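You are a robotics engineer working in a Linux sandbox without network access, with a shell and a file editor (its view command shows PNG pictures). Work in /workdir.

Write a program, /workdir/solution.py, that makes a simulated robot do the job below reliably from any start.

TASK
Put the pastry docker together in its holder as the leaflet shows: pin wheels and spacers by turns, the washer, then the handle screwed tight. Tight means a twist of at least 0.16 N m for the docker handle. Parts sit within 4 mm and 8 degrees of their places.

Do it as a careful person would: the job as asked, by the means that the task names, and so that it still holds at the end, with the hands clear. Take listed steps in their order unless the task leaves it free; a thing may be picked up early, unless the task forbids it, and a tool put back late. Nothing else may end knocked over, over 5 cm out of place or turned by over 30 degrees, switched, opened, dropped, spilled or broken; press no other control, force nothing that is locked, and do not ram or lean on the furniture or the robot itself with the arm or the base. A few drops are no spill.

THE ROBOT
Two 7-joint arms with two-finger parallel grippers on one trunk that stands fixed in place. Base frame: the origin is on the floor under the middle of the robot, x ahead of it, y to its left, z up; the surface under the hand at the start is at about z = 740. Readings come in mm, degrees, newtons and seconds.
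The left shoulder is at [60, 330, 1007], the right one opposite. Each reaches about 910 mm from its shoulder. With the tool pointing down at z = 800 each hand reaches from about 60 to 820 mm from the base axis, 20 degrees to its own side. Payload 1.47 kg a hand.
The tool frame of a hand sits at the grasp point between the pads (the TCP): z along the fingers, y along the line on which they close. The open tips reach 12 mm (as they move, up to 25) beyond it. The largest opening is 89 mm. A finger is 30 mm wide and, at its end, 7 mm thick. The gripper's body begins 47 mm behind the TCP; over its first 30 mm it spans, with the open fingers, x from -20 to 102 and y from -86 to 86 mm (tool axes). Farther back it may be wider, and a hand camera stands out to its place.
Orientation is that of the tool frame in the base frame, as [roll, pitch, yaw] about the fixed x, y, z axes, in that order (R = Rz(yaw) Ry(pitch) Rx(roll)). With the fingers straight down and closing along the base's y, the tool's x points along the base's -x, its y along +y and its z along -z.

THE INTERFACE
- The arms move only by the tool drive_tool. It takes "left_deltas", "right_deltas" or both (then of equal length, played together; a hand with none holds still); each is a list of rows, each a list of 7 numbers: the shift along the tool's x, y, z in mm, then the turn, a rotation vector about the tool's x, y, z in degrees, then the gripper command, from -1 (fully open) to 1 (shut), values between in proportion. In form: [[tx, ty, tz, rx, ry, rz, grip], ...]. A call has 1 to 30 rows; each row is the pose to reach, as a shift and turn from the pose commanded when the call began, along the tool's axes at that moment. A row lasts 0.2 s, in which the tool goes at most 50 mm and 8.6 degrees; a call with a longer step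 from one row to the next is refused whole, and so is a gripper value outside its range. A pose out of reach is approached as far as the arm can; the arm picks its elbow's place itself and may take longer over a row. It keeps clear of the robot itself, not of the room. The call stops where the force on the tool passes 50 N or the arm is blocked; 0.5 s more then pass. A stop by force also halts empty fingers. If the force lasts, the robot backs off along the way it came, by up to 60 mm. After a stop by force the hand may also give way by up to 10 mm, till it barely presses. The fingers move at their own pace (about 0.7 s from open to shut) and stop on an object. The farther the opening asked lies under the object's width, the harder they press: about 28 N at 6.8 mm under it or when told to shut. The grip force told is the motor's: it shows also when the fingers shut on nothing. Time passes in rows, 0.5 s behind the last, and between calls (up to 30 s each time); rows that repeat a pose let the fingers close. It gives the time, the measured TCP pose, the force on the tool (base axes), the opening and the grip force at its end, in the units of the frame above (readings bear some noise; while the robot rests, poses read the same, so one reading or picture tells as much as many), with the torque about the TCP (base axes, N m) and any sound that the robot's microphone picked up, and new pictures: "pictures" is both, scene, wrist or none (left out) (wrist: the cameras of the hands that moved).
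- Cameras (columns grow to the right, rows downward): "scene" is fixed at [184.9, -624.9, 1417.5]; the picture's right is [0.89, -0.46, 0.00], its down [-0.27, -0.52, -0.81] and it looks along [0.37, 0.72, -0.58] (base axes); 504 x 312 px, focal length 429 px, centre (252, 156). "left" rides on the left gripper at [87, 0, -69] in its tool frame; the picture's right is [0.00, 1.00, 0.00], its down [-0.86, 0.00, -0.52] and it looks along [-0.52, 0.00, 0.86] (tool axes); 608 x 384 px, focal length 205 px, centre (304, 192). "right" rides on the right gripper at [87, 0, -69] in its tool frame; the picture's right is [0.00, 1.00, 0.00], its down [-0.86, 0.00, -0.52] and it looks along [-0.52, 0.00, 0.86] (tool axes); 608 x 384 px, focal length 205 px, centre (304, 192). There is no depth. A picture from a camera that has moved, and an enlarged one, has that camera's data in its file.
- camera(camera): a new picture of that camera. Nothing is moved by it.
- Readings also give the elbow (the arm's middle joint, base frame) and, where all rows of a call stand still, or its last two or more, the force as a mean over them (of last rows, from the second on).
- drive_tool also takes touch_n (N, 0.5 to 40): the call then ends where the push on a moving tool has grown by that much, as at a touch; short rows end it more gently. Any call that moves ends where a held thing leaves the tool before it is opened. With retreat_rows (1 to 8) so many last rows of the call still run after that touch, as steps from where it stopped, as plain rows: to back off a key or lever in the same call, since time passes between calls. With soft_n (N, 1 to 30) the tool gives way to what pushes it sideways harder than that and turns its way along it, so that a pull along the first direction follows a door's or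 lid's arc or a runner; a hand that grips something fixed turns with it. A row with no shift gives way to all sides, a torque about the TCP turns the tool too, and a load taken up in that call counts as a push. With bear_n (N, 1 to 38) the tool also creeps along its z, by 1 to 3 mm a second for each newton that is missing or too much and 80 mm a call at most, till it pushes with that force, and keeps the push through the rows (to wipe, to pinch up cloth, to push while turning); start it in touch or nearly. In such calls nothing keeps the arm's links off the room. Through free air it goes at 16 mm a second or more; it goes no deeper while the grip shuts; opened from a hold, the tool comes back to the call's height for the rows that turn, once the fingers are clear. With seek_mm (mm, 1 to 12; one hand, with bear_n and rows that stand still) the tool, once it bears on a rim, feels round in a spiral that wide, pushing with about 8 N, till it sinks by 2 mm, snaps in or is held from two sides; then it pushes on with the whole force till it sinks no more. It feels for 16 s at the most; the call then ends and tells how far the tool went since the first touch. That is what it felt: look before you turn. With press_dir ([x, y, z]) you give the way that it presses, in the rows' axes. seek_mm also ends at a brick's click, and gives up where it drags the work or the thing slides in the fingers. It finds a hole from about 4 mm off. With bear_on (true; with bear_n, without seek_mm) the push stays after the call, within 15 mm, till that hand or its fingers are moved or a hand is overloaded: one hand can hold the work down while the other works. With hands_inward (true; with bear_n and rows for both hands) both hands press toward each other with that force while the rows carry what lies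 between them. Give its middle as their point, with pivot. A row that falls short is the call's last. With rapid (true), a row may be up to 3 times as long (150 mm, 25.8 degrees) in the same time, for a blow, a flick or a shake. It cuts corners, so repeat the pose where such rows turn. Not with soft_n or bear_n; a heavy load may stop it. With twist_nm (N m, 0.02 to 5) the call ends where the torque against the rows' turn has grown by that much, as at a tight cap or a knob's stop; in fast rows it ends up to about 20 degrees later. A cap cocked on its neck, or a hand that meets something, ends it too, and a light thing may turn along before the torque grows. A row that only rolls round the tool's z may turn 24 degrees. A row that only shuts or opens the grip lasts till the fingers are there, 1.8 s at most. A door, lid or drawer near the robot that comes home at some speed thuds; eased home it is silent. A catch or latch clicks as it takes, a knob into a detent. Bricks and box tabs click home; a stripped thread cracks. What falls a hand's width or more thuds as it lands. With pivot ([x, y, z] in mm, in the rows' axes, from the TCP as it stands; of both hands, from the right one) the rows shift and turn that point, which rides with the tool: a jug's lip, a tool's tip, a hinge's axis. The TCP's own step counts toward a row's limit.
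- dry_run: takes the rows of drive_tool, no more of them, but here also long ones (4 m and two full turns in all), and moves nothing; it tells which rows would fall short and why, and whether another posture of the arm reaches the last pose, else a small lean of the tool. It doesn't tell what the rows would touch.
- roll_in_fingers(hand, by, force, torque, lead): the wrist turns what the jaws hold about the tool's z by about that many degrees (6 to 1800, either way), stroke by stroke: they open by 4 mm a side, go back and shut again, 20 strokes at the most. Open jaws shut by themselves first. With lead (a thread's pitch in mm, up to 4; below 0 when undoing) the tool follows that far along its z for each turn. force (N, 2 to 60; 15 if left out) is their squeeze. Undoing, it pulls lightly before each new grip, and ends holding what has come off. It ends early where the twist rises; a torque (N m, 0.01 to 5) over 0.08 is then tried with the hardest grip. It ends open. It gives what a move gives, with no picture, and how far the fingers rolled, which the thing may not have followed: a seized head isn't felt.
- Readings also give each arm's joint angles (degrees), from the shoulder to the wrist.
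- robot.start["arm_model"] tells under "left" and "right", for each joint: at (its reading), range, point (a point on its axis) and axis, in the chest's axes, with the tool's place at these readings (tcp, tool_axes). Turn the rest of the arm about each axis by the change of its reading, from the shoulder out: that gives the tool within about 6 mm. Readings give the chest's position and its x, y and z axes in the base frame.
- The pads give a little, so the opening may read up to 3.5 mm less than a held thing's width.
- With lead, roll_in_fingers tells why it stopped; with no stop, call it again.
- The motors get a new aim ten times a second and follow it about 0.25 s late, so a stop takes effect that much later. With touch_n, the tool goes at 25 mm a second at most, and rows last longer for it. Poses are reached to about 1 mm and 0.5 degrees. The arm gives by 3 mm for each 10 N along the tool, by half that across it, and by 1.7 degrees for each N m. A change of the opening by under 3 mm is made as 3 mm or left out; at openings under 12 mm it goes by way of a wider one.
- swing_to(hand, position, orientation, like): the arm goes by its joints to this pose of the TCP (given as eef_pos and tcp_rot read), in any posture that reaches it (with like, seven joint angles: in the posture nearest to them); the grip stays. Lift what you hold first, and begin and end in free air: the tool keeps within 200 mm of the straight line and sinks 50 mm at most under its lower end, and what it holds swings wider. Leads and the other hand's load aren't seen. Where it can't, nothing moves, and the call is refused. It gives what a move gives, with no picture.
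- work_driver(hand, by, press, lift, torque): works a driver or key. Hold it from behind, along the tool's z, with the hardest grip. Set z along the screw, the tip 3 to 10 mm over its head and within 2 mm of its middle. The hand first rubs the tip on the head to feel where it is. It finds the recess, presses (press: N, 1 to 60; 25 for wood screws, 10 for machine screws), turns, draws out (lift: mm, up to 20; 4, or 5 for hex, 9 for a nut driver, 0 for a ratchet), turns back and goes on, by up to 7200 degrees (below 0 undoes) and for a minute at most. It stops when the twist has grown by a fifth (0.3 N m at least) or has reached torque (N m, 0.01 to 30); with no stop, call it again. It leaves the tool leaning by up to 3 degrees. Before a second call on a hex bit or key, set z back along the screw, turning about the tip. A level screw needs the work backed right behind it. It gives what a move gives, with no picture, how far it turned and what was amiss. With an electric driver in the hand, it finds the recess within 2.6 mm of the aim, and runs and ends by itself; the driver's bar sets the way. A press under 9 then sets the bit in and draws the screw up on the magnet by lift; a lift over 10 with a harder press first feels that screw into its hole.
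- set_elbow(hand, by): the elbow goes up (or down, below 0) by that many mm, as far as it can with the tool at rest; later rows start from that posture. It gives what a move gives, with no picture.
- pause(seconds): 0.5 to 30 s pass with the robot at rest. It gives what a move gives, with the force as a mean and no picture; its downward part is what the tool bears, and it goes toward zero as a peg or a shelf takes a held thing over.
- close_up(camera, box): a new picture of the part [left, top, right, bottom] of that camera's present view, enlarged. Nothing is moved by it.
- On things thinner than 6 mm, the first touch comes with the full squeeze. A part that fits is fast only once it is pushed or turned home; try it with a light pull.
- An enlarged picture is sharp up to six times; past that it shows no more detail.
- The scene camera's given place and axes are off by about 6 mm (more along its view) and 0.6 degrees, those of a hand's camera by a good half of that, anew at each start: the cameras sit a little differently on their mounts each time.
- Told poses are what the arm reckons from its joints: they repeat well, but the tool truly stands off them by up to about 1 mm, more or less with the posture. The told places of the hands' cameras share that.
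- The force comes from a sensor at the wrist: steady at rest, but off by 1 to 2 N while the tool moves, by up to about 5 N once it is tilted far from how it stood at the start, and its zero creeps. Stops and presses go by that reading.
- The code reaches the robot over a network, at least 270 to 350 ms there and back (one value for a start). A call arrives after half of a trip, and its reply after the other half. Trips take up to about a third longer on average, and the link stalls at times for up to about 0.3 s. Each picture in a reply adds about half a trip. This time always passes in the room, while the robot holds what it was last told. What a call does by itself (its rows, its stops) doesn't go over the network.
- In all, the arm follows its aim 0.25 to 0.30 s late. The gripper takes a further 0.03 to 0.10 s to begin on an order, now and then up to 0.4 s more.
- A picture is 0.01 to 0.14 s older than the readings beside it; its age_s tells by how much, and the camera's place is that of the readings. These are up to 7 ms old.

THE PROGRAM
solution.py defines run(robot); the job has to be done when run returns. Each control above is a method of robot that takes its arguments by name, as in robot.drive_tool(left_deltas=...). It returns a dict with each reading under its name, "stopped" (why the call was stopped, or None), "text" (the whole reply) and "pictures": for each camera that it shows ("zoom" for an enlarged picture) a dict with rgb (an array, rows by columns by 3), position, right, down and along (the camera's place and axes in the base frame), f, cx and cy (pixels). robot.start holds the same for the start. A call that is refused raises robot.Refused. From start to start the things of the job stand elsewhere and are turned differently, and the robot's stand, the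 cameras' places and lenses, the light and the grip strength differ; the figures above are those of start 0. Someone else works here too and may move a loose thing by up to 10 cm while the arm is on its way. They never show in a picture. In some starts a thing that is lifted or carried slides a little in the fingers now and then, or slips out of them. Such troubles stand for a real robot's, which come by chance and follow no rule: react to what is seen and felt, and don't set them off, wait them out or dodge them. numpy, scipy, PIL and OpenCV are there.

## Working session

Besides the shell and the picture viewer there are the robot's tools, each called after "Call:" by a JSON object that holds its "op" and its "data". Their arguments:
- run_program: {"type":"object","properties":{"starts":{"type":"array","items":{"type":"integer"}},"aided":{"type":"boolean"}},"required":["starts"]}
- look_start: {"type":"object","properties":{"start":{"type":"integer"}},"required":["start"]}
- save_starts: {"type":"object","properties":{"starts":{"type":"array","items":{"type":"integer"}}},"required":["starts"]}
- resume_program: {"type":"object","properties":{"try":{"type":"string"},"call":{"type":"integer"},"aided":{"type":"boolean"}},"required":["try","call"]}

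Start 0 reads:
time: 0.0
left_eef_pos: [407.1, 219.5, 1057.3]
left_tcp_rot: [180.0, 0.1, -180.0]
left_force: [0.0, 0.0, 0.0]
left_ft_torque: [0.0, 0.0, 0.0]
left_finger_gap: 88.7
left_finger_force: 0.0
left_joint angles: [52.1, -25.9, -27.7, 123.8, -11.9, 79.6, -151.0]
left_elbow: [25.9, 412.9, 1290.9]
right_eef_pos: [384.2, -76.6, 1138.9]
right_tcp_rot: [-180.0, 0.0, 179.9]
right_force: [0.0, 0.0, 0.0]
right_ft_torque: [0.0, 0.0, 0.0]
right_finger_gap: 88.7
right_finger_force: 0.1
right_joint angles: [37.7, -11.3, 0.3, 100.7, 0.0, 90.6, -142.0]
right_elbow: [55.1, -334.0, 1305.0]
chest position: [-0.2, 0.2, 1006.9]
chest axes: [[1.0, -0.0002, 0.0], [0.0002, 1.0, 0.0], [0.0, 0.0, 1.0]]
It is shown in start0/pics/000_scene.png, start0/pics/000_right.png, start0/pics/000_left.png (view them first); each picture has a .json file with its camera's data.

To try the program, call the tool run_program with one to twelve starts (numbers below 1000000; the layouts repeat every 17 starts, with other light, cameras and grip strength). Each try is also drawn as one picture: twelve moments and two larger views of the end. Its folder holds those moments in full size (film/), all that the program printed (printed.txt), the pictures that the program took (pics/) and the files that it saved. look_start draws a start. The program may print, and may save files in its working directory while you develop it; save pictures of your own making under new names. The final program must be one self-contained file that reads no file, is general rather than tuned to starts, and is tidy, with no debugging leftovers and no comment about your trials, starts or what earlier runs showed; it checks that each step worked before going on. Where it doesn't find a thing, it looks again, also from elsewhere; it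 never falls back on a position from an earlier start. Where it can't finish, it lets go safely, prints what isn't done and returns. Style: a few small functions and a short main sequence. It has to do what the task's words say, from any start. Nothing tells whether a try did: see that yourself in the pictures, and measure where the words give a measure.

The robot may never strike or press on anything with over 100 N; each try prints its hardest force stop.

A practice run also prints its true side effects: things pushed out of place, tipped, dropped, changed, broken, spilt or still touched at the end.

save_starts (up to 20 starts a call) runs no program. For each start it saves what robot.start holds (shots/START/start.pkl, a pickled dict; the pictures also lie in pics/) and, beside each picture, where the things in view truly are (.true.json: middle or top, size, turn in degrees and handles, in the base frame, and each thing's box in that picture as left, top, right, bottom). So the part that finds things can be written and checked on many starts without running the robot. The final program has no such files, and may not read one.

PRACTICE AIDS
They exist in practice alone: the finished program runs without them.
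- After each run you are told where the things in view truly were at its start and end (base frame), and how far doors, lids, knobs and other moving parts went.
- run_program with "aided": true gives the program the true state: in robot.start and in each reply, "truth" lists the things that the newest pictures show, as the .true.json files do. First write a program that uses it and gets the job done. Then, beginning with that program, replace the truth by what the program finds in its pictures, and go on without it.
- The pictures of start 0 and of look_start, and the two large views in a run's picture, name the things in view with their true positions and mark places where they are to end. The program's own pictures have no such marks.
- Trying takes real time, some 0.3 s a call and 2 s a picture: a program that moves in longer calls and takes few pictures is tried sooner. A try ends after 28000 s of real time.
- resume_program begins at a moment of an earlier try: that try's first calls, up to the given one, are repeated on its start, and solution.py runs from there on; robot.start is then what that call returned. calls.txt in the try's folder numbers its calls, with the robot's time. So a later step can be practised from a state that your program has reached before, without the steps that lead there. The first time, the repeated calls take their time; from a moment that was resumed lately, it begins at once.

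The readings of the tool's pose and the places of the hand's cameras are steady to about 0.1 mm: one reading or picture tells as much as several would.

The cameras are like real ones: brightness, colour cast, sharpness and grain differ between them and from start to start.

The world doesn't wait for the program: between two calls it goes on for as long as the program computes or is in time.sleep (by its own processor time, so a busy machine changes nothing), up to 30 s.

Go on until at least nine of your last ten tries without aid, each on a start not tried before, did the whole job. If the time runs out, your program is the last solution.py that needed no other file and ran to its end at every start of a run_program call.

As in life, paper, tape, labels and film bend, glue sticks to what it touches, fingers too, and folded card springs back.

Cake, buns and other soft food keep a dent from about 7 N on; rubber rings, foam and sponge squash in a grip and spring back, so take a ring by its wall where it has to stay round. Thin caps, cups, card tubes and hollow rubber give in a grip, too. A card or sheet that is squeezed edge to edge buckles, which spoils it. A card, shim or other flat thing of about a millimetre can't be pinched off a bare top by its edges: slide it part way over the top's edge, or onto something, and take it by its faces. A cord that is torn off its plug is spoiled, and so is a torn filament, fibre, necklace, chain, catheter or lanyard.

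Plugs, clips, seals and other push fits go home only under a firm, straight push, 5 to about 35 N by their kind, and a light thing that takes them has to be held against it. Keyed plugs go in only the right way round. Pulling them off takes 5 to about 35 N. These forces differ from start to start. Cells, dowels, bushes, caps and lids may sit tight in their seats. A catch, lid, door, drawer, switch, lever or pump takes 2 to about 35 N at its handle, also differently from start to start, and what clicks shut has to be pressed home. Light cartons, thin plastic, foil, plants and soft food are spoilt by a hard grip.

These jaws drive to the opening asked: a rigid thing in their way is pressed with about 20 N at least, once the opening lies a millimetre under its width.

```bash
cd /workdir && ls -laR . | head -50 && cat start0/pics/*.json; nproc; free -g; python3 -V
```

```text
.:
total 16
drwxr-xr-x  4 agent agent 4096 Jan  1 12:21 .
drwxr-xr-x 22 root  root  4096 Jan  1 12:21 ..
drwxr-xr-x  2 agent agent 4096 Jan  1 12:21 pics
drwxr-xr-x  3 agent agent 4096 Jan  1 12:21 start0

./pics:
total 8
drwxr-xr-x 2 agent agent 4096 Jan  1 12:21 .
drwxr-xr-x 4 agent agent 4096 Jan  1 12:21 ..

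./start0:
total 12
drwxr-xr-x 3 agent agent 4096 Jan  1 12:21 .
drwxr-xr-x 4 agent agent 4096 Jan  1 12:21 ..
drwxr-xr-x 2 agent agent 4096 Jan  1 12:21 pics

./start0/pics:
total 896
drwxr-xr-x 2 agent agent   4096 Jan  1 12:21 .
drwxr-xr-x 3 agent agent   4096 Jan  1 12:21 ..
-rw-r--r-- 1 agent agent    194 Jan  1  1970 000_left.json
-rw-r--r-- 1 agent agent 357189 Jan  1  1970 000_left.png
-rw-r--r-- 1 agent agent    191 Jan  1  1970 000_right.json
-rw-r--r-- 1 agent agent 273369 Jan  1  1970 000_right.png
-rw-r--r-- 1 agent agent    196 Jan  1  1970 000_scene.json
-rw-r--r-- 1 agent agent 261496 Jan  1  1970 000_scene.png
{"position": [319.8, 219.7, 1126.2], "right": [0.0018, 1.0, 0.0007], "down": [0.8553, -0.0019, 0.5181], "along": [0.5181, -0.0003, -0.8553], "f": 205.4, "cx": 304.0, "cy": 192.0, "age_s": 0.047}{"position": [297.1, -76.6, 1208.7], "right": [0.0019, 1.0, 0.0011], "down": [0.8557, -0.0022, 0.5174], "along": [0.5174, -0.0, -0.8557], "f": 205.4, "cx": 304.0, "cy": 192.0, "age_s": 0.029}{"position": [184.9, -624.9, 1417.5], "right": [0.889, -0.4579, 0.0], "down": [-0.2662, -0.5168, -0.8137], "along": [0.3726, 0.7233, -0.5813], "f": 428.6, "cx": 252.0, "cy": 156.0, "age_s": 0.107}2
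               total        used        free      shared  buff/cache   available
Mem:               3           0           3           0           0           3
Swap:              0           0           0
Python 3.13.15
```

View /workdir/start0/pics/000_scene.png

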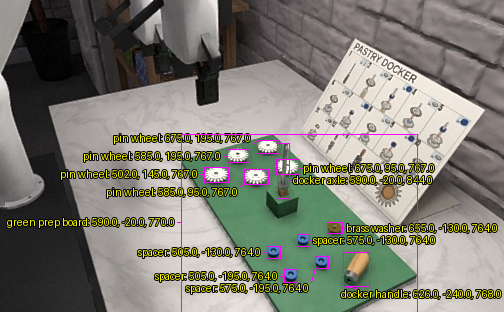

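View /workdir/start0/pics/000_right.png

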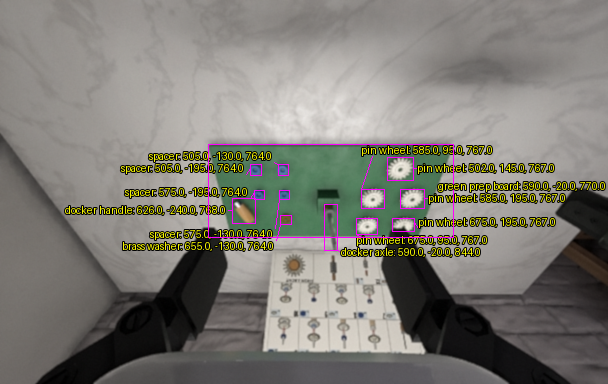

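View /workdir/start0/pics/000_left.png

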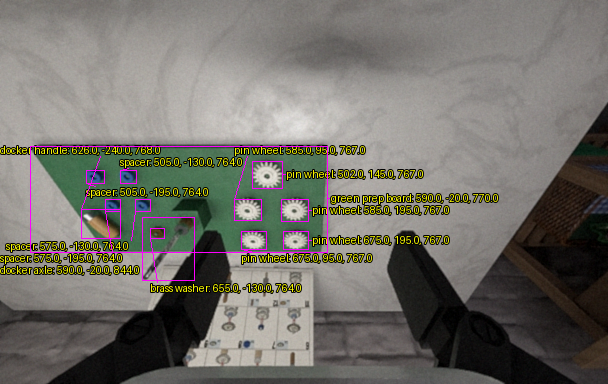

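Call:
{"op": "save_starts", "data": {"starts": [0,1,2,3,4,5,6,7,8,9,10,11,12,13,14,15,16]}}

```text
shots/0: start.pkl, pics/000_scene.true.json, pics/000_right.true.json, pics/000_left.true.json
shots/1: start.pkl, pics/000_scene.true.json, pics/000_right.true.json, pics/000_left.true.json
shots/2: start.pkl, pics/000_scene.true.json, pics/000_right.true.json, pics/000_left.true.json
shots/3: start.pkl, pics/000_scene.true.json, pics/000_right.true.json, pics/000_left.true.json
shots/4: start.pkl, pics/000_scene.true.json, pics/000_right.true.json, pics/000_left.true.json
shots/5: start.pkl, pics/000_scene.true.json, pics/000_right.true.json, pics/000_left.true.json
shots/6: start.pkl, pics/000_scene.true.json, pics/000_right.true.json, pics/000_left.true.json
shots/7: start.pkl, pics/000_scene.true.json, pics/000_right.true.json, pics/000_left.true.json
shots/8: start.pkl, pics/000_scene.true.json, pics/000_right.true.json, pics/000_left.true.json
shots/9: start.pkl, pics/000_scene.true.json, pics/000_right.true.json, pics/000_left.true.json
shots/10: start.pkl, pics/000_scene.true.json, pics/000_right.true.json, pics/000_left.true.json
shots/11: start.pkl, pics/000_scene.true.json, pics/000_right.true.json, pics/000_left.true.json
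shots/12: start.pkl, pics/000_scene.true.json, pics/000_right.true.json, pics/000_left.true.json
shots/13: start.pkl, pics/000_scene.true.json, pics/000_right.true.json, pics/000_left.true.json
shots/14: start.pkl, pics/000_scene.true.json, pics/000_right.true.json, pics/000_left.true.json
shots/15: start.pkl, pics/000_scene.true.json, pics/000_right.true.json, pics/000_left.true.json
shots/16: start.pkl, pics/000_scene.true.json, pics/000_right.true.json, pics/000_left.true.json
```

Call:
{"op": "look_start", "data": {"start": 1}}

```text
time: 0.0
left_eef_pos: [393.6, 243.4, 1067.4]
left_tcp_rot: [180.0, 0.0, 180.0]
left_force: [0.0, 0.0, 0.0]
left_ft_torque: [0.0, 0.0, 0.0]
left_finger_gap: 88.8
left_finger_force: 0.2
left_joint angles: [30.0, -26.8, -12.1, 125.4, -5.5, 81.0, -160.0]
left_elbow: [-9.2, 383.1, 1292.0]
right_eef_pos: [374.3, -115.4, 1095.5]
right_tcp_rot: [-180.0, 0.0, 180.0]
right_force: [0.0, 0.0, 0.0]
right_ft_torque: [0.0, 0.0, 0.0]
right_finger_gap: 88.8
right_finger_force: 0.0
right_joint angles: [54.5, -19.7, -16.4, 114.7, -5.5, 84.2, -140.4]
right_elbow: [42.0, -380.0, 1300.0]
chest position: [0.3, -0.0, 1007.1]
chest axes: [[1.0, -0.0002, 0.0], [0.0002, 1.0, 0.0], [0.0, 0.0, 1.0]]
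pictures: runs/002_start1/pics/000_scene.png, runs/002_start1/pics/000_right.png, runs/002_start1/pics/000_left.png
```

```bash
cd /workdir && ls shots/0 shots/0/pics; cat shots/0/pics/000_scene.true.json; echo; python3 -c "
import pickle
d=pickle.load(open('shots/0/start.pkl','rb'))
for k,v in d.items():
    if k=='pictures':
        for c,p in v.items(): print(c,{a:(b.shape if a=='rgb' else b) for a,b in p.items()})
    else: print(k,repr(v))
"
```

```text
shots/0:
pics
start.pkl

shots/0/pics:
000_left.json
000_left.png
000_left.true.json
000_right.json
000_right.png
000_right.true.json
000_scene.json
000_scene.png
000_scene.true.json
{"time_s": 0.0, "things": [{"name": "pin wheel", "centre": [675.0, 195.0, 767.0], "size": [57.0, 57.0, 10.0], "yaw": -90.0, "tilt": 0, "foot_top_z": [762.0, 772.0], "box": [257, 140, 279, 153]}, {"name": "spacer", "centre": [505.0, -130.0, 764.0], "size": [24.0, 24.0, 10.0], "yaw": -90.0, "tilt": 0, "foot_top_z": [759.0, 769.0], "box": [267, 246, 280, 258]}, {"name": "pin wheel", "centre": [675.0, 95.0, 767.0], "size": [57.0, 57.0, 10.0], "yaw": -83.0, "tilt": 0, "foot_top_z": [762.0, 772.0], "box": [276, 159, 299, 174]}, {"name": "spacer", "centre": [505.0, -195.0, 764.0], "size": [24.0, 24.0, 10.0], "yaw": -90.0, "tilt": 0, "foot_top_z": [759.0, 769.0], "box": [284, 269, 297, 282]}, {"name": "pin wheel", "centre": [585.0, 195.0, 767.0], "size": [57.0, 57.0, 10.0], "yaw": -76.0, "tilt": 0, "foot_top_z": [762.0, 772.0], "box": [227, 149, 249, 162]}, {"name": "spacer", "centre": [575.0, -130.0, 764.0], "size": [24.0, 24.0, 10.0], "yaw": -90.0, "tilt": 0, "foot_top_z": [759.0, 769.0], "box": [297, 234, 309, 246]}, {"name": "pin wheel", "centre": [585.0, 95.0, 767.0], "size": [57.0, 57.0, 10.0], "yaw": -69.0, "tilt": 0, "foot_top_z": [762.0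, 772.0], "box": [244, 169, 268, 184]}, {"name": "spacer", "centre": [575.0, -195.0, 764.0], "size": [24.0, 24.0, 10.0], "yaw": -90.0, "tilt": 0, "foot_top_z": [759.0, 769.0], "box": [315, 256, 328, 268]}, {"name": "pin wheel", "centre": [502.0, 145.0, 767.0], "size": [57.0, 57.0, 10.0], "yaw": -62.0, "tilt": 0, "foot_top_z": [762.0, 772.0], "box": [204, 167, 228, 182]}, {"name": "brass washer", "centre": [655.0, -130.0, 764.0], "size": [30.0, 30.0, 2.0], "yaw": -90.0, "tilt": 0, "foot_top_z": [763.0, 765.0], "box": [327, 222, 342, 233]}, {"name": "docker handle", "centre": [626.0, -240.0, 768.0], "size": [29.0, 29.0, 73.0], "yaw": 120.0, "tilt": 89, "foot_top_z": [748.0, 788.0], "box": [343, 252, 369, 286]}, {"name": "docker axle", "centre": [590.0, -20.0, 844.0], "size": [26.0, 26.0, 177.0], "yaw": -90.0, "tilt": 0, "foot_top_z": [755.0, 932.0], "box": [277, 143, 289, 198]}, {"name": "green prep board", "centre": [590.0, -20.0, 770.0], "size": [560.0, 280.0, 60.0], "yaw": -90.0, "tilt": 0, "foot_top_z": [740.0, 800.0], "box": [181, 134, 417, 312]}]}
stopped None
text 'time: 0.0\nleft_eef_pos: [407.1, 219.5, 1057.3]\nleft_tcp_rot: [180.0, 0.1, -180.0]\nleft_force: [0.0, 0.0, 0.0]\nleft_ft_torque: [0.0, 0.0, 0.0]\nleft_finger_gap: 88.7\nleft_finger_force: 0.0\nleft_joint angles: [52.1, -25.9, -27.7, 123.8, -11.9, 79.6, -151.0]\nleft_elbow: [25.9, 412.9, 1290.9]\nright_eef_pos: [384.2, -76.6, 1138.9]\nright_tcp_rot: [-180.0, 0.0, 179.9]\nright_force: [0.0, 0.0, 0.0]\nright_ft_torque: [0.0, 0.0, 0.0]\nright_finger_gap: 88.7\nright_finger_force: 0.1\nright_joint angles: [37.7, -11.3, 0.3, 100.7, 0.0, 90.6, -142.0]\nright_elbow: [55.1, -334.0, 1305.0]\nchest position: [-0.2, 0.2, 1006.9]\nchest axes: [[1.0, -0.0002, 0.0], [0.0002, 1.0, 0.0], [0.0, 0.0, 1.0]]'
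time 0.0
left_eef_pos [407.1, 219.5, 1057.3]
left_tcp_rot [180.0, 0.1, -180.0]
left_force [0.0, 0.0, 0.0]
left_ft_torque [0.0, 0.0, 0.0]
left_finger_gap 88.7
left_finger_force 0.0
left_joint angles [52.1, -25.9, -27.7, 123.8, -11.9, 79.6, -151.0]
left_elbow [25.9, 412.9, 1290.9]
right_eef_pos [384.2, -76.6, 1138.9]
right_tcp_rot [-180.0, 0.0, 179.9]
right_force [0.0, 0.0, 0.0]
right_ft_torque [0.0, 0.0, 0.0]
right_finger_gap 88.7
right_finger_force 0.1
right_joint angles [37.7, -11.3, 0.3, 100.7, 0.0, 90.6, -142.0]
right_elbow [55.1, -334.0, 1305.0]
chest position [-0.2, 0.2, 1006.9]
chest axes [[1.0, -0.0002, 0.0], [0.0002, 1.0, 0.0], [0.0, 0.0, 1.0]]
scene {'position': array([ 184.9, -624.9, 1417.5]), 'right': array([ 0.889 , -0.4579,  0.    ]), 'down': array([-0.2662, -0.5168, -0.8137]), 'along': array([ 0.3726,  0.7233, -0.5813]), 'f': 428.6, 'cx': 252.0, 'cy': 156.0, 'age_s': 0.107, 'rgb': (312, 504, 3)}
right {'position': array([ 297.1,  -76.6, 1208.7]), 'right': array([0.0019, 1.    , 0.0011]), 'down': array([ 0.8557, -0.0022,  0.5174]), 'along': array([ 0.5174, -0.    , -0.8557]), 'f': 205.4, 'cx': 304.0, 'cy': 192.0, 'age_s': 0.029, 'rgb': (384, 608, 3)}
left {'position': array([ 319.8,  219.7, 1126.2]), 'right': array([1.8e-03, 1.0e+00, 7.0e-04]), 'down': array([ 0.8553, -0.0019,  0.5181]), 'along': array([ 5.181e-01, -3.000e-04, -8.553e-01]), 'f': 205.4, 'cx': 304.0, 'cy': 192.0, 'age_s': 0.047, 'rgb': (384, 608, 3)}
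arm_model {'left': {'at': [52.15, -25.9, -27.68, 123.82, -11.9, 79.6, -150.97], 'range': [[-175.0, 175.0], [-116.0, 118.0], [-175.0, 175.0], [-3.0, 181.0], [-175.0, 175.0], [-95.0, 178.0], [-175.0, 175.0]], 'point': [[60.0, 330.0, 0.0], [60.0, 330.0, 0.0], [-18.5, 431.0, 263.6], [26.4, 413.0, 283.9], [340.6, 256.7, 297.1], [340.6, 256.7, 297.1], [407.1, 219.8, 200.2]], 'axis': [[0.0, 0.0, -1.0], [0.7896, 0.6136, 0.0], [0.268, -0.3448, -0.8996], [0.4429, 0.8733, -0.2029], [-0.86, 0.4777, 0.1793], [0.4856, 0.8742, 0.0], [-0.0011, 0.0006, 1.0]], 'slides': [False, False, False, False, False, False, False], 'tcp': [407.3, 219.7, 50.4], 'tool_axes': [[-1.0, 0.0005, -0.0011], [0.0005, 1.0, -0.0006], [0.0011, -0.0006, -1.0]]}, 'right': {'at': [37.73, -11.34, 0.28, 100.72, 0.02, 90.6, -141.96], 'range': [[-175.0, 175.0], [-116.0, 118.0], [-175.0, 175.0], [-3.0, 181.0], [-175.0, 175.0], [-95.0, 178.0], [-175.0, 175.0]], 'point': [[60.0, -330.0, 0.0], [60.0, -330.0, 0.0], [14.4, -365.2, 287.3], [55.0, -333.5, 297.6], [324.2, -123.1, 378.8], [324.2, -123.1, 378.8], [384.1, -76.4, 281.8]], 'axis': [[0.0, 0.0, 1.0], [-0.6119, 0.7909, 0.0], [-0.1555, -0.1203, 0.9805], [-0.6157, 0.788, -0.0009], [0.788, 0.6156, 0.0108], [-0.6157, 0.788, -0.0006], [0.0006, -0.0003, -1.0]], 'slides': [False, False, False, False, False, False, False], 'tcp': [384.2, -76.4, 132.0], 'tool_axes': [[-1.0, 0.0007, -0.0006], [0.0007, 1.0, -0.0003], [0.0006, -0.0003, -1.0]]}}
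```

```bash
cd /workdir && mkdir -p v && python3 -c "
from PIL import Image
import numpy as np
for cam in ['scene','right']:
  ims=[Image.open(f'shots/{i}/pics/000_{cam}.png').convert('RGB').resize((504,312)) for i in range(17)]
  W=Image.new('RGB',(504*4,312*5))
  for i,im in enumerate(ims): W.paste(im,((i%4)*504,(i//4)*312))
  W.save(f'v/all_{cam}.png')
"
```

```text
(no output)
```

View /workdir/v/all_scene.png

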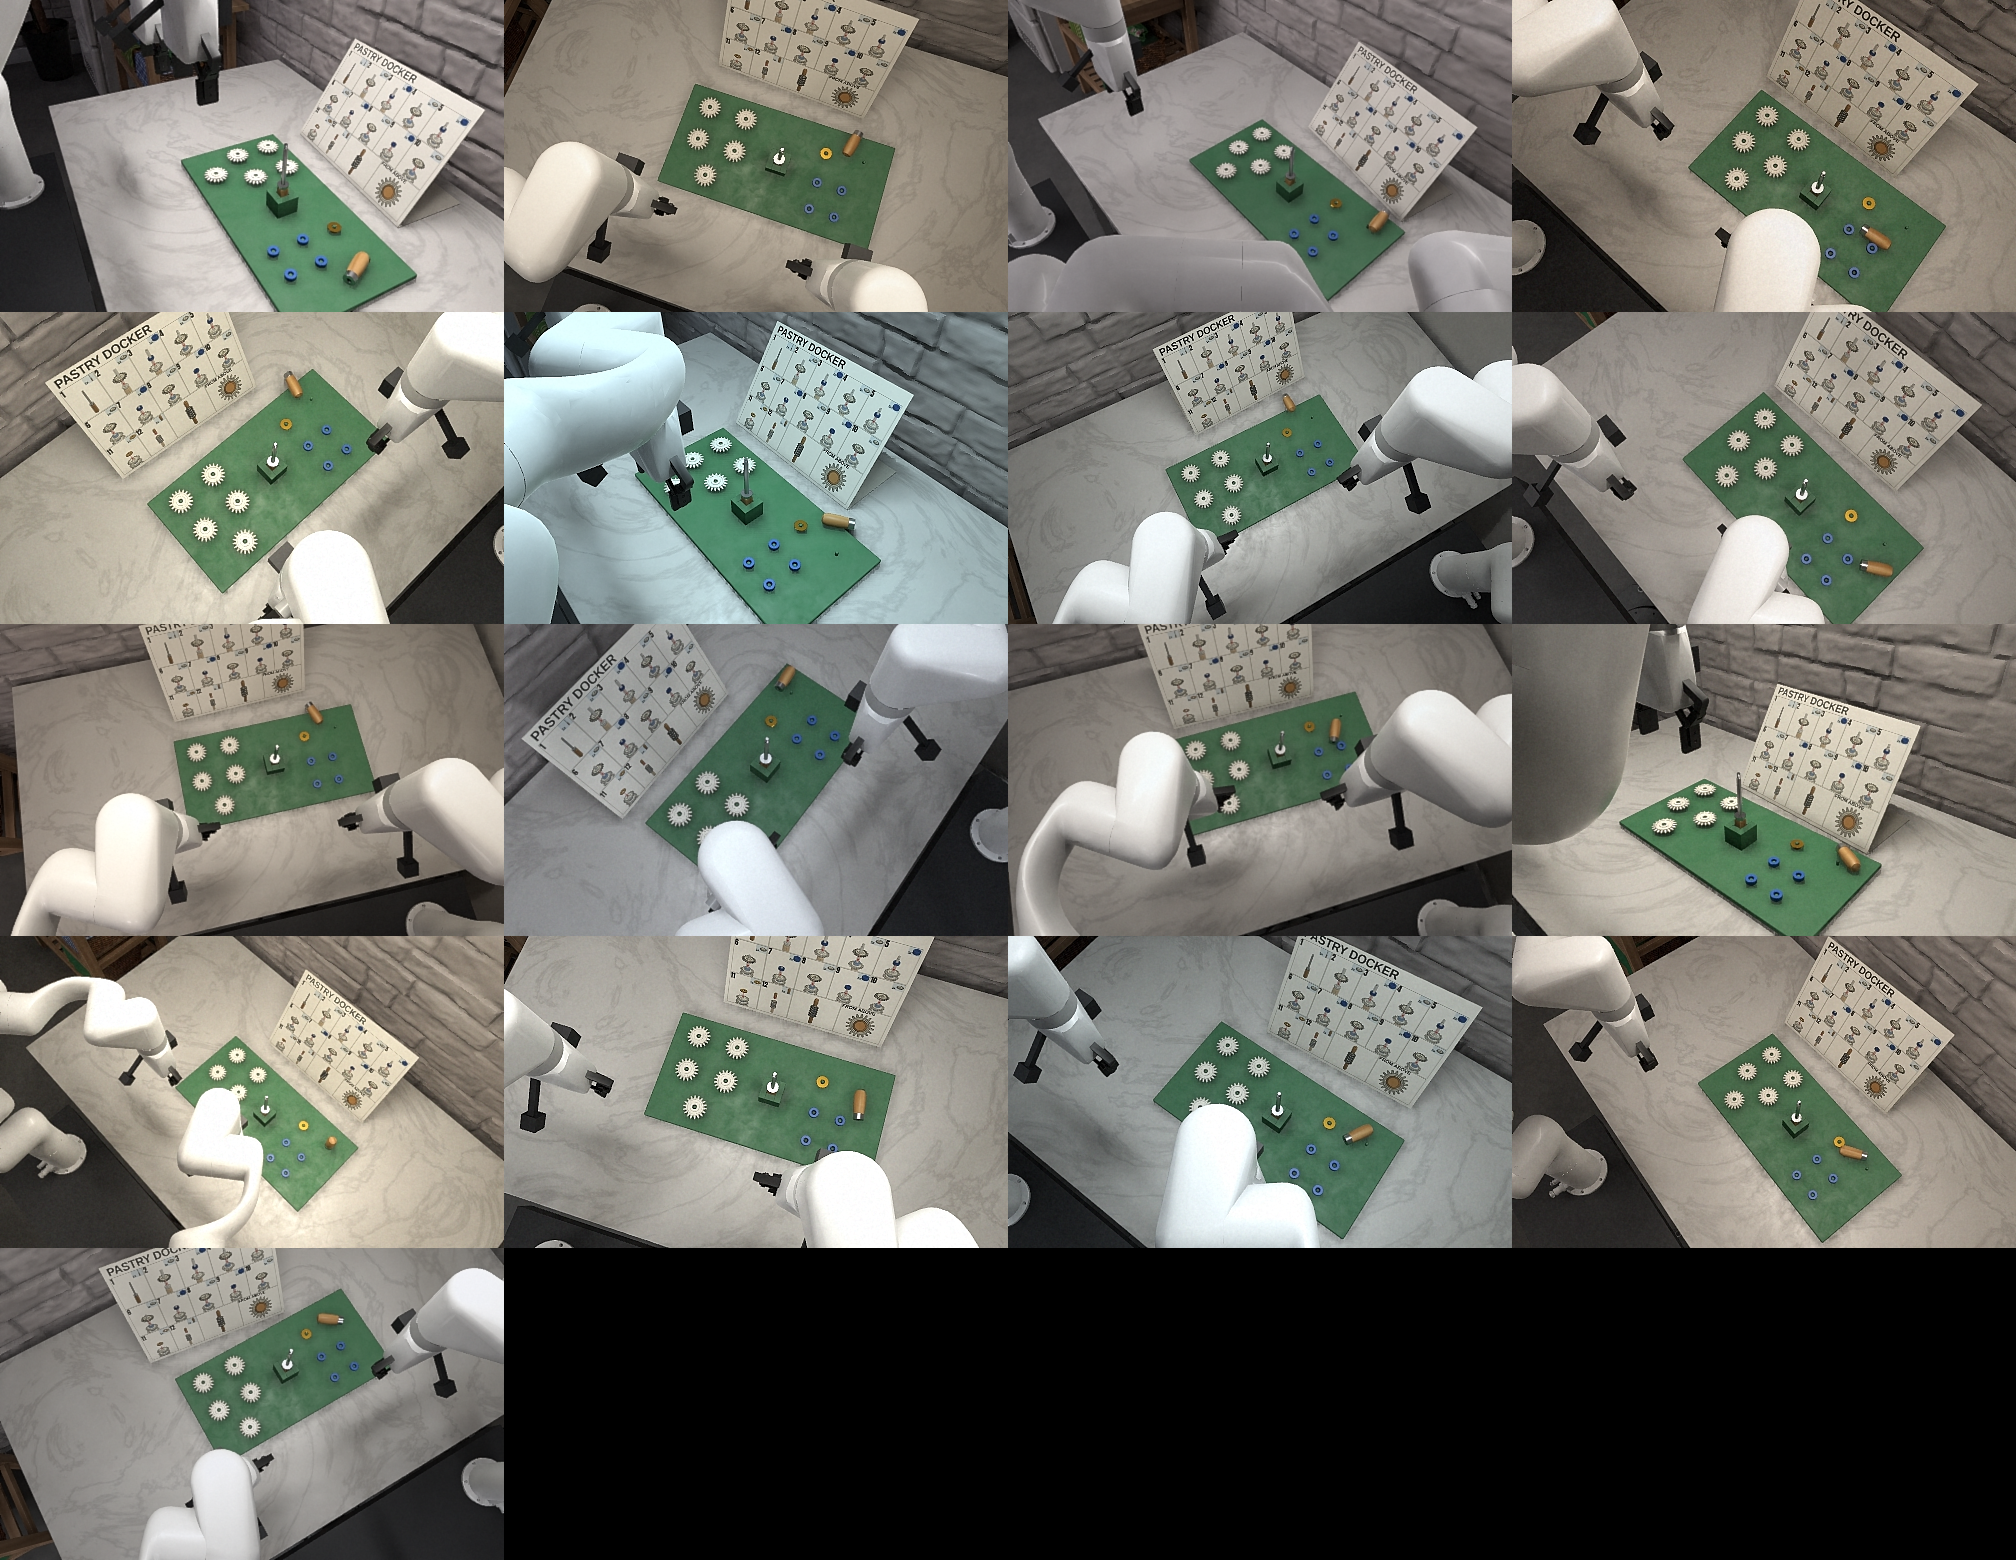

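```bash
cd /workdir && python3 -c "
import json,pickle
for i in range(17):
    T={}
    for cam in ['scene','right','left']:
        for t in json.load(open(f'shots/{i}/pics/000_{cam}.true.json'))['things']:
            T[(t['name'],tuple(t['centre']))]=t
    d=pickle.load(open(f'shots/{i}/start.pkl','rb'))
    print(i,d['left_eef_pos'],d['right_eef_pos'],d['pictures']['scene']['position'], d['pictures']['right']['f'],d['pictures']['left']['f'])
    for (n,c),t in sorted(T.items()):
        if i<3 or n in('docker handle','docker axle','green prep board','brass washer'): print('   ',n,c,t['size'],t['yaw'],t['tilt'],t['foot_top_z'],{k:v for k,v in t.items() if k not in ('name','centre','size','yaw','tilt','foot_top_z','box')})
"
```

```text
0 [407.1, 219.5, 1057.3] [384.2, -76.6, 1138.9] [ 184.9 -624.9 1417.5] 205.4 205.4
    brass washer (655.0, -130.0, 764.0) [30.0, 30.0, 2.0] -90.0 0 [763.0, 765.0] {}
    docker axle (590.0, -20.0, 844.0) [26.0, 26.0, 177.0] -90.0 0 [755.0, 932.0] {}
    docker handle (626.0, -240.0, 768.0) [29.0, 29.0, 73.0] 120.0 89 [748.0, 788.0] {}
    green prep board (590.0, -20.0, 770.0) [560.0, 280.0, 60.0] -90.0 0 [740.0, 800.0] {}
    pin wheel (502.0, 145.0, 767.0) [57.0, 57.0, 10.0] -62.0 0 [762.0, 772.0] {}
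    pin wheel (585.0, 95.0, 767.0) [57.0, 57.0, 10.0] -69.0 0 [762.0, 772.0] {}
    pin wheel (585.0, 195.0, 767.0) [57.0, 57.0, 10.0] -76.0 0 [762.0, 772.0] {}
    pin wheel (675.0, 95.0, 767.0) [57.0, 57.0, 10.0] -83.0 0 [762.0, 772.0] {}
    pin wheel (675.0, 195.0, 767.0) [57.0, 57.0, 10.0] -90.0 0 [762.0, 772.0] {}
    spacer (505.0, -195.0, 764.0) [24.0, 24.0, 10.0] -90.0 0 [759.0, 769.0] {}
    spacer (505.0, -130.0, 764.0) [24.0, 24.0, 10.0] -90.0 0 [759.0, 769.0] {}
    spacer (575.0, -195.0, 764.0) [24.0, 24.0, 10.0] -90.0 0 [759.0, 769.0] {}
    spacer (575.0, -130.0, 764.0) [24.0, 24.0, 10.0] -90.0 0 [759.0, 769.0] {}
1 [393.6, 243.4, 1067.4] [374.3, -115.4, 1095.5] [ 393.7   27.4 1753.8] 205.4 205.4
    brass washer (655.0, -80.0, 764.0) [30.0, 30.0, 2.0] -90.0 0 [763.0, 765.0] {}
    docker axle (590.0, 30.0, 844.0) [26.0, 26.0, 177.0] -90.0 0 [755.0, 932.0] {}
    docker handle (700.0, -137.0, 768.0) [29.0, 29.0, 73.0] 76.0 89 [748.0, 788.0] {}
    green prep board (590.0, 30.0, 770.0) [560.0, 280.0, 60.0] -90.0 0 [740.0, 800.0] {}
    pin wheel (502.0, 195.0, 767.0) [57.0, 57.0, 10.0] -62.0 0 [762.0, 772.0] {}
    pin wheel (585.0, 145.0, 767.0) [57.0, 57.0, 10.0] -69.0 0 [762.0, 772.0] {}
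    pin wheel (585.0, 245.0, 767.0) [57.0, 57.0, 10.0] -76.0 0 [762.0, 772.0] {}
    pin wheel (675.0, 145.0, 767.0) [57.0, 57.0, 10.0] -83.0 0 [762.0, 772.0] {}
    pin wheel (675.0, 245.0, 767.0) [57.0, 57.0, 10.0] -90.0 0 [762.0, 772.0] {}
    spacer (505.0, -145.0, 764.0) [24.0, 24.0, 10.0] -90.0 0 [759.0, 769.0] {}
    spacer (505.0, -80.0, 764.0) [24.0, 24.0, 10.0] -90.0 0 [759.0, 769.0] {}
    spacer (575.0, -145.0, 764.0) [24.0, 24.0, 10.0] -90.0 0 [759.0, 769.0] {}
    spacer (575.0, -80.0, 764.0) [24.0, 24.0, 10.0] -90.0 0 [759.0, 769.0] {}
2 [343.7, 187.5, 1106.4] [378.3, -573.2, 1107.3] [ 111.  -528.9 1665.3] 205.4 205.4
    brass washer (705.0, -130.0, 764.0) [30.0, 30.0, 2.0] -90.0 0 [763.0, 765.0] {}
    docker handle (745.0, -241.0, 769.0) [29.0, 29.0, 73.0] 102.0 91 [749.0, 790.0] {}
    pin wheel (552.0, 145.0, 767.0) [57.0, 57.0, 10.0] -62.0 0 [762.0, 772.0] {}
    pin wheel (635.0, 95.0, 767.0) [57.0, 57.0, 10.0] -69.0 0 [762.0, 772.0] {}
    pin wheel (635.0, 195.0, 767.0) [57.0, 57.0, 10.0] -76.0 0 [762.0, 772.0] {}
    pin wheel (725.0, 95.0, 767.0) [57.0, 57.0, 10.0] -83.0 0 [762.0, 772.0] {}
    pin wheel (725.0, 195.0, 767.0) [57.0, 57.0, 10.0] -90.0 0 [762.0, 772.0] {}
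    spacer (555.0, -195.0, 764.0) [24.0, 24.0, 10.0] -90.0 0 [759.0, 769.0] {}
    spacer (555.0, -130.0, 764.0) [24.0, 24.0, 10.0] -90.0 0 [759.0, 769.0] {}
    spacer (625.0, -195.0, 764.0) [24.0, 24.0, 10.0] -90.0 0 [759.0, 769.0] {}
    spacer (625.0, -130.0, 764.0) [24.0, 24.0, 10.0] -90.0 0 [759.0, 769.0] {}
3 [429.4, 173.6, 1061.6] [350.8, -173.9, 1131.6] [ 314.  -196.2 1740.1] 205.4 205.4
    brass washer (655.0, -230.0, 764.0) [30.0, 30.0, 2.0] -90.0 0 [763.0, 765.0] {}
    docker axle (590.0, -120.0, 844.0) [26.0, 26.0, 177.0] -90.0 0 [755.0, 932.0] {}
    docker handle (599.0, -287.0, 768.0) [29.0, 29.0, 73.0] -176.0 89 [748.0, 788.0] {}
4 [355.5, 164.8, 1104.2] [436.9, -150.3, 1069.5] [ 376.   237.8 1748.9] 205.4 205.4
    brass washer (655.0, -130.0, 764.0) [30.0, 30.0, 2.0] -90.0 0 [763.0, 765.0] {}
    docker axle (590.0, -20.0, 844.0) [26.0, 26.0, 177.0] -90.0 0 [755.0, 932.0] {}
    docker handle (722.0, -220.0, 768.0) [29.0, 29.0, 73.0] 70.0 88 [748.0, 788.0] {}
    green prep board (590.0, -20.0, 770.0) [560.0, 280.0, 60.0] -90.0 0 [740.0, 800.0] {}
5 [407.3, 219.8, 1100.1] [383.2, -81.3, 1063.8] [ 216.3 -499.6 1535.1] 205.4 205.4
    brass washer (655.0, -130.0, 764.0) [30.0, 30.0, 2.0] -90.0 0 [763.0, 765.0] {}
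    docker axle (590.0, -20.0, 844.0) [26.0, 26.0, 177.0] -90.0 0 [755.0, 932.0] {}
    docker handle (725.0, -177.0, 768.0) [29.0, 29.0, 73.0] 37.0 88 [748.0, 788.0] {}
    green prep board (590.0, -20.0, 770.0) [560.0, 280.0, 60.0] -90.0 0 [740.0, 800.0] {}
6 [391.2, 246.8, 1077.6] [375.9, -109.5, 1149.2] [ 298.4  179.8 1764. ] 205.4 205.4
    brass washer (655.0, -130.0, 764.0) [30.0, 30.0, 2.0] -90.0 0 [763.0, 765.0] {}
    docker axle (590.0, -20.0, 844.0) [26.0, 26.0, 177.0] -90.0 0 [755.0, 932.0] {}
    docker handle (744.0, -188.0, 764.0) [29.0, 29.0, 73.0] 71.0 70 [733.0, 794.0] {}
7 [365.1, 140.9, 1087.4] [439.7, -143.8, 1041.5] [ 404.  -195.  1765.3] 205.4 205.4
    brass washer (705.0, -180.0, 764.0) [30.0, 30.0, 2.0] -90.0 0 [763.0, 765.0] {}
    docker axle (640.0, -70.0, 844.0) [26.0, 26.0, 177.0] -90.0 0 [755.0, 932.0] {}
    docker handle (658.0, -304.0, 768.0) [29.0, 29.0, 73.0] -146.0 89 [748.0, 788.0] {}
    green prep board (640.0, -70.0, 770.0) [560.0, 280.0, 60.0] -90.0 0 [740.0, 800.0] {}
8 [404.8, 224.1, 1089.8] [364.9, -143.4, 1095.6] [ 342.1   87.7 1744.6] 205.4 205.4
    brass washer (655.0, -130.0, 764.0) [30.0, 30.0, 2.0] -90.0 0 [763.0, 765.0] {}
    docker axle (590.0, -20.0, 844.0) [26.0, 26.0, 177.0] -90.0 0 [755.0, 932.0] {}
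    docker handle (718.0, -177.0, 768.0) [29.0, 29.0, 73.0] 106.0 88 [748.0, 788.0] {}
    green prep board (590.0, -20.0, 770.0) [560.0, 280.0, 60.0] -90.0 0 [740.0, 800.0] {}
9 [438.0, 149.2, 1051.6] [424.5, -184.5, 1042.7] [ 378.9  188.7 1731.2] 205.4 205.4
    brass washer (655.0, -230.0, 764.0) [30.0, 30.0, 2.0] -90.0 0 [763.0, 765.0] {}
    docker axle (590.0, -120.0, 844.0) [26.0, 26.0, 177.0] -90.0 0 [755.0, 932.0] {}
    docker handle (700.0, -351.0, 768.0) [29.0, 29.0, 73.0] -173.0 89 [748.0, 788.0] {}
    green prep board (590.0, -120.0, 770.0) [560.0, 280.0, 60.0] -90.0 0 [740.0, 800.0] {}
10 [434.2, 160.1, 1056.9] [368.8, -131.9, 1116.6] [ 267.4   80.9 1717. ] 205.4 205.4
    brass washer (655.0, -180.0, 764.0) [30.0, 30.0, 2.0] -90.0 0 [763.0, 765.0] {}
    docker axle (590.0, -70.0, 844.0) [26.0, 26.0, 177.0] -90.0 0 [755.0, 932.0] {}
    docker handle (620.0, -243.0, 769.0) [29.0, 29.0, 73.0] -111.0 93 [749.0, 790.0] {}
    green prep board (590.0, -70.0, 770.0) [560.0, 280.0, 60.0] -90.0 0 [740.0, 800.0] {}
11 [385.4, 256.8, 1133.8] [381.0, -91.1, 1111.2] [  41.9 -567.9 1359.9] 205.4 205.4
    brass washer (655.0, -130.0, 764.0) [30.0, 30.0, 2.0] -90.0 0 [763.0, 765.0] {}
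    docker axle (590.0, -20.0, 844.0) [26.0, 26.0, 177.0] -90.0 0 [755.0, 932.0] {}
    docker handle (685.0, -243.0, 768.0) [29.0, 29.0, 73.0] 147.0 89 [748.0, 788.0] {}
    green prep board (590.0, -20.0, 770.0) [560.0, 280.0, 60.0] -90.0 0 [740.0, 800.0] {}
12 [418.2, 199.0, 1043.6] [383.0, -84.5, 1107.8] [ 242.1 -301.5 2057.1] 205.4 205.4
    brass washer (655.0, -130.0, 764.0) [30.0, 30.0, 2.0] -90.0 0 [763.0, 765.0] {}
    docker axle (590.0, -20.0, 844.0) [26.0, 26.0, 177.0] -90.0 0 [755.0, 932.0] {}
    docker handle (665.0, -230.0, 791.0) [29.0, 29.0, 73.0] -90.0 0 [755.0, 828.0] {}
    green prep board (590.0, -20.0, 770.0) [560.0, 280.0, 60.0] -90.0 0 [740.0, 800.0] {}
13 [441.5, 297.2, 1052.4] [369.5, -130.1, 1120.9] [ 348.1  -55.4 1768.6] 205.4 205.4
    brass washer (655.0, -130.0, 764.0) [30.0, 30.0, 2.0] -90.0 0 [763.0, 765.0] {}
    docker axle (590.0, -20.0, 844.0) [26.0, 26.0, 177.0] -90.0 0 [755.0, 932.0] {}
    docker handle (626.0, -229.0, 768.0) [29.0, 29.0, 73.0] -81.0 89 [748.0, 788.0] {}
    green prep board (590.0, -20.0, 770.0) [560.0, 280.0, 60.0] -90.0 0 [740.0, 800.0] {}
14 [408.0, 219.0, 1074.5] [367.7, -133.8, 1103.2] [ 315.5 -221.5 1756.4] 205.4 205.4
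    brass washer (655.0, -180.0, 764.0) [30.0, 30.0, 2.0] -90.0 0 [763.0, 765.0] {}
    docker axle (590.0, -70.0, 844.0) [26.0, 26.0, 177.0] -90.0 0 [755.0, 932.0] {}
    docker handle (671.0, -251.0, 768.0) [29.0, 29.0, 73.0] -120.0 89 [748.0, 788.0] {}
    green prep board (590.0, -70.0, 770.0) [560.0, 280.0, 60.0] -90.0 0 [740.0, 800.0] {}
15 [340.9, 313.5, 1133.4] [417.0, -510.6, 1061.4] [ 278.5 -186.4 1875.6] 205.4 205.4
    brass washer (655.0, -30.0, 764.0) [30.0, 30.0, 2.0] -90.0 0 [763.0, 765.0] {}
    docker handle (661.0, -76.0, 769.0) [29.0, 29.0, 73.0] 32.0 90 [755.0, 784.0] {}
16 [392.6, 246.1, 1042.6] [433.1, -162.4, 1051.3] [ 367.3  213.  1766.7] 205.4 205.4
    brass washer (655.0, -130.0, 764.0) [30.0, 30.0, 2.0] -90.0 0 [763.0, 765.0] {}
    docker axle (590.0, -20.0, 844.0) [26.0, 26.0, 177.0] -90.0 0 [755.0, 932.0] {}
    docker handle (659.0, -211.0, 768.0) [29.0, 29.0, 73.0] -37.0 89 [748.0, 788.0] {}
    green prep board (590.0, -20.0, 770.0) [560.0, 280.0, 60.0] -90.0 0 [740.0, 800.0] {}
```

```bash
mkdir -p /workdir/dev && cd /workdir && cat > dev/base.py <<'EOF'
import numpy as np, pickle, time
import cv2
from PIL import Image
from scipy.spatial.transform import Rotation as Rot

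DOWN = np.diag([-1.0, 1.0, -1.0])

def rz(d): return Rot.from_euler('z', d, degrees=True).as_matrix()
def ry(d): return Rot.from_euler('y', d, degrees=True).as_matrix()
def rx(d): return Rot.from_euler('x', d, degrees=True).as_matrix()

class Arm:
    def __init__(s, robot, side):
        s.robot, s.side = robot, side
        s.last = robot.start
        s.p, s.R = s.measured()
        s.grip = -1.0
    def measured(s):
        r = s.last
        return np.array(r[s.side+'_eef_pos']), Rot.from_euler('xyz', r[s.side+'_tcp_rot'], degrees=True).as_matrix()
    def rows(s, p, R, grip, step=45, turn=8):
        dp = s.R.T @ (np.array(p, float) - s.p)
        rv = Rot.from_matrix(s.R.T @ R).as_rotvec(degrees=True)
        n = int(max(1, np.ceil(np.linalg.norm(dp)/step), np.ceil(np.linalg.norm(rv)/turn)))
        return [[*map(float, dp*k/n), *map(float, rv*k/n), float(grip)] for k in range(1, n+1)]
    def move(s, p=None, R=None, grip=None, step=45, turn=8, hold=0, **kw):
        p = s.p if p is None else np.array(p, float)
        R = s.R if R is None else R
        if grip is not None: s.grip = grip
        while True:
            rows = s.rows(p, R, s.grip, step, turn)
            fin = len(rows) + hold <= 30
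            rows = rows + [rows[-1]]*hold if fin else rows[:min(25,len(rows))]
            s.last = s.robot.drive_tool(**{s.side+'_deltas': rows}, **kw)
            e = np.array(rows[-1])
            s.p, s.R = s.p + s.R @ e[:3], s.R @ Rot.from_rotvec(e[3:6], degrees=True).as_matrix()
            if s.last['stopped']:
                print('STOPPED', s.last['stopped'])
                s.p, s.R = s.measured()
                return s.last
            if fin: return s.last
    def say(s, tag=''):
        r = s.last
        print(tag, 't', r['time'], 'cmd', s.p.round(1), 'pos', r[s.side+'_eef_pos'], r[s.side+'_tcp_rot'], 'F', r[s.side+'_force'], 'T', r[s.side+'_ft_torque'], 'gap', r[s.side+'_finger_gap'], r[s.side+'_finger_force'], 'J', r[s.side+'_joint angles'])

def project(pic, P):
    d = np.asarray(P, float) - pic['position']
    z = d @ pic['along']
    return np.stack([pic['cx'] + pic['f']*(d @ pic['right'])/z, pic['cy'] + pic['f']*(d @ pic['down'])/z], -1)

def keep(name, r):
    pickle.dump(r, open(name+'.pkl','wb'))
EOF
cat > dev/e1.py <<'EOF'
def zoom(robot, cam, pic, P, half, name):
    u, v = project(pic, P)
    box = [int(max(0,u-half*608/384)), int(max(0,v-half)), int(min(608,u+half*608/384)), int(min(384,v+half))]
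    r = robot.close_up(camera=cam, box=box)
    z = r['pictures']['zoom']
    print(name, box, {k: (v.shape if k=='rgb' else v) for k, v in z.items()}, list(r.keys()))
    Image.fromarray(z['rgb']).save(name+'.png')
    keep(name, r)

def run(robot):
    A = Arm(robot, 'right')
    r = A.move([640, -20, 1050], ry(-25) @ DOWN, pictures='wrist'); A.say()
    print(r['text'])
    pic = r['pictures']['right']
    Image.fromarray(pic['rgb']).save('leaf.png')
    r = A.move([600, -20, 1080], ry(-10) @ DOWN, pictures='wrist'); A.say()
    pic = r['pictures']['right']
    Image.fromarray(pic['rgb']).save('leaf2.png')
    zoom(robot, 'right', pic, [840, -20, 860], 110, 'z_leaf')
    r = A.move([520, -20, 930], ry(-30) @ DOWN, pictures='wrist'); A.say()
    pic = r['pictures']['right']
    Image.fromarray(pic['rgb']).save('axle.png')
    zoom(robot, 'right', pic, [590, -20, 860], 110, 'z_axle')
    zoom(robot, 'right', pic, [590, -20, 920], 32, 'z_tip')
    r = A.move([520, -170, 900], DOWN)
    r = A.move([620, -190, 860], DOWN, pictures='wrist'); A.say()
    pic = r['pictures']['right']
    Image.fromarray(pic['rgb']).save('parts.png')
    zoom(robot, 'right', pic, [626, -240, 768], 60, 'z_handle')
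    zoom(robot, 'right', pic, [575, -195, 768], 32, 'z_spacer')
    zoom(robot, 'right', pic, [655, -130, 764], 32, 'z_washer')
    B = Arm(robot, 'left')
    r = B.move([630, 150, 860], DOWN, pictures='wrist'); B.say()
    pic = r['pictures']['left']
    Image.fromarray(pic['rgb']).save('wheels.png')
    zoom(robot, 'left', pic, [585, 195, 768], 50, 'z_wheel')
EOF
cat dev/base.py dev/e1.py > solution.py
```

```text
(no output)
```

Call:
{"op": "run_program", "data": {"starts": [0], "aided": true}}

```text
start 0: the program ran to its end; ended at 18 s after 13 calls; force stops 0; side effects: none; picture: runs/003_start0/film.png
truly, at the start (base frame, mm): pin wheel middle [675.0, 195.0, 767.0], turned -90.0 degrees; spacer middle [505.0, -130.0, 764.0], turned -90.0 degrees; pin wheel middle [675.0, 95.0, 767.0], turned -83.0 degrees; spacer middle [505.0, -195.0, 764.0], turned -90.0 degrees; pin wheel middle [585.0, 195.0, 767.0], turned -76.0 degrees; spacer middle [575.0, -130.0, 764.0], turned -90.0 degrees; pin wheel middle [585.0, 95.0, 767.0], turned -69.0 degrees; spacer middle [575.0, -195.0, 764.0], turned -90.0 degrees; pin wheel middle [502.0, 145.0, 767.0], turned -62.0 degrees; brass washer middle [655.0, -130.0, 764.0], turned -90.0 degrees; docker handle middle [626.0, -240.0, 768.0], turned 120.0 degrees; docker axle middle [590.0, -20.0, 844.0], turned -90.0 degrees; green prep board middle [590.0, -20.0, 770.0], turned -90.0 degrees
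truly, at the end (base frame, mm): pin wheel middle [675.0, 195.0, 767.0], turned -90.0 degrees; spacer middle [505.0, -130.0, 764.0], turned -90.0 degrees; pin wheel middle [675.0, 95.0, 767.0], turned -83.0 degrees; spacer middle [505.0, -195.0, 764.0], turned -90.0 degrees; pin wheel middle [585.0, 195.0, 767.0], turned -76.0 degrees; spacer middle [575.0, -130.0, 764.0], turned -90.0 degrees; pin wheel middle [585.0, 95.0, 767.0], turned -69.0 degrees; spacer middle [575.0, -195.0, 764.0], turned -90.0 degrees; pin wheel middle [502.0, 145.0, 767.0], turned -62.0 degrees; brass washer middle [655.0, -130.0, 764.0], turned -90.0 degrees; docker handle middle [626.0, -240.0, 768.0], turned 120.0 degrees; docker axle middle [590.0, -20.0, 844.0], turned -90.0 degrees; green prep board middle [590.0, -20.0, 770.0], turned -90.0 degrees; docker leaflet middle [897.0, 27.0, 873.0], turned -92.0 degrees
, 0.8764]), 'along': array([ 0.8764,  0.0022, -0.4816]), 'f': 358.5, 'cx': 305.7, 'cy': 174.5, 'age_s': 0.025, 'rgb': (384, 608, 3)} ['stopped', 'text', '1.75 times; it has an f, cx and cy of its own', 'truth', 'pictures']
z_tip [253, 235, 354, 299] {'position': array([410. , -20.5, 947.2]), 'right': array([-2.7e-03,  1.0e+00, -2.0e-04]), 'down': array([0.4817, 0.0014, 0.8764]), 'along': array([ 0.8764,  0.0022, -0.4816]), 'f': 1232.2, 'cx': 307.0, 'cy': -258.0, 'age_s': 0.041, 'rgb': (384, 608, 3)} ['stopped', 'text', '6.00 times; it has an f, cx and cy of its own', 'truth', 'pictures']
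 t 11.6 cmd [ 620. -190.  860.] pos [620.6, -189.4, 860.6] [180.0, -0.1, -180.0] F [0.5, -0.2, 0.5] T [0.03, 0.06, 0.0] gap 88.7 0.0 J [21.1, 27.1, -8.3, 98.9, 4.6, 54.5, -168.9]
z_handle [153, 127, 343, 247] {'position': array([ 533.3, -189.7,  929.9]), 'right': array([6.e-04, 1.e+00, 4.e-04]), 'down': array([ 8.557e-01, -6.000e-04,  5.174e-01]), 'along': array([ 5.174e-01,  1.000e-04, -8.557e-01]), 'f': 657.2, 'cx': 483.2, 'cy': 208.0, 'age_s': 0.044, 'rgb': (384, 608, 3)} ['stopped', 'text', '3.20 times; it has an f, cx and cy of its own', 'truth', 'pictures']
z_spacer [246, 98, 347, 162] {'position': array([ 533.2, -189.7,  929.8]), 'right': array([6.e-04, 1.e+00, 4.e-04]), 'down': array([ 8.559e-01, -6.000e-04,  5.172e-01]), 'along': array([ 5.172e-01,  1.000e-04, -8.559e-01]), 'f': 1232.2, 'cx': 349.0, 'cy': 564.0, 'age_s': 0.04, 'rgb': (384, 608, 3)} ['stopped', 'text', '6.00 times; it has an f, cx and cy of its own', 'truth', 'pictures']
z_washer [313, 178, 414, 242] {'position': array([ 533.2, -189.7,  929.9]), 'right': array([6.e-04, 1.e+00, 4.e-04]), 'down': array([ 8.558e-01, -6.000e-04,  5.173e-01]), 'along': array([ 5.173e-01,  1.000e-04, -8.558e-01]), 'f': 1232.2, 'cx': -53.0, 'cy': 84.0, 'age_s': 0.046, 'rgb': (384, 608, 3)} ['stopped', 'text', '6.00 times; it has an f, cx and cy of its own', 'truth', 'pictures']
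 t 16.9 cmd [630. 150. 860.] pos [629.5, 149.6, 861.3] [180.0, 0.1, -180.0] F [0.2, -0.2, 0.0] T [0.04, 0.04, -0.01] gap 88.7 0.0 J [42.7, 34.3, -31.3, 92.8, 20.0, 58.6, -174.8]
z_wheel [282, 81, 441, 181] {'position': array([542.3, 149.6, 930. ]), 'right': array([0.0019, 1.    , 0.0012]), 'down': array([ 0.8553, -0.0022,  0.5181]), 'along': array([ 5.181e-01, -1.000e-04, -8.553e-01]), 'f': 785.3, 'cx': 84.1, 'cy': 425.3, 'age_s': 0.041, 'rgb': (384, 608, 3)} ['stopped', 'text', '3.82 times; it has an f, cx and cy of its own', 'truth', 'pictures']
```

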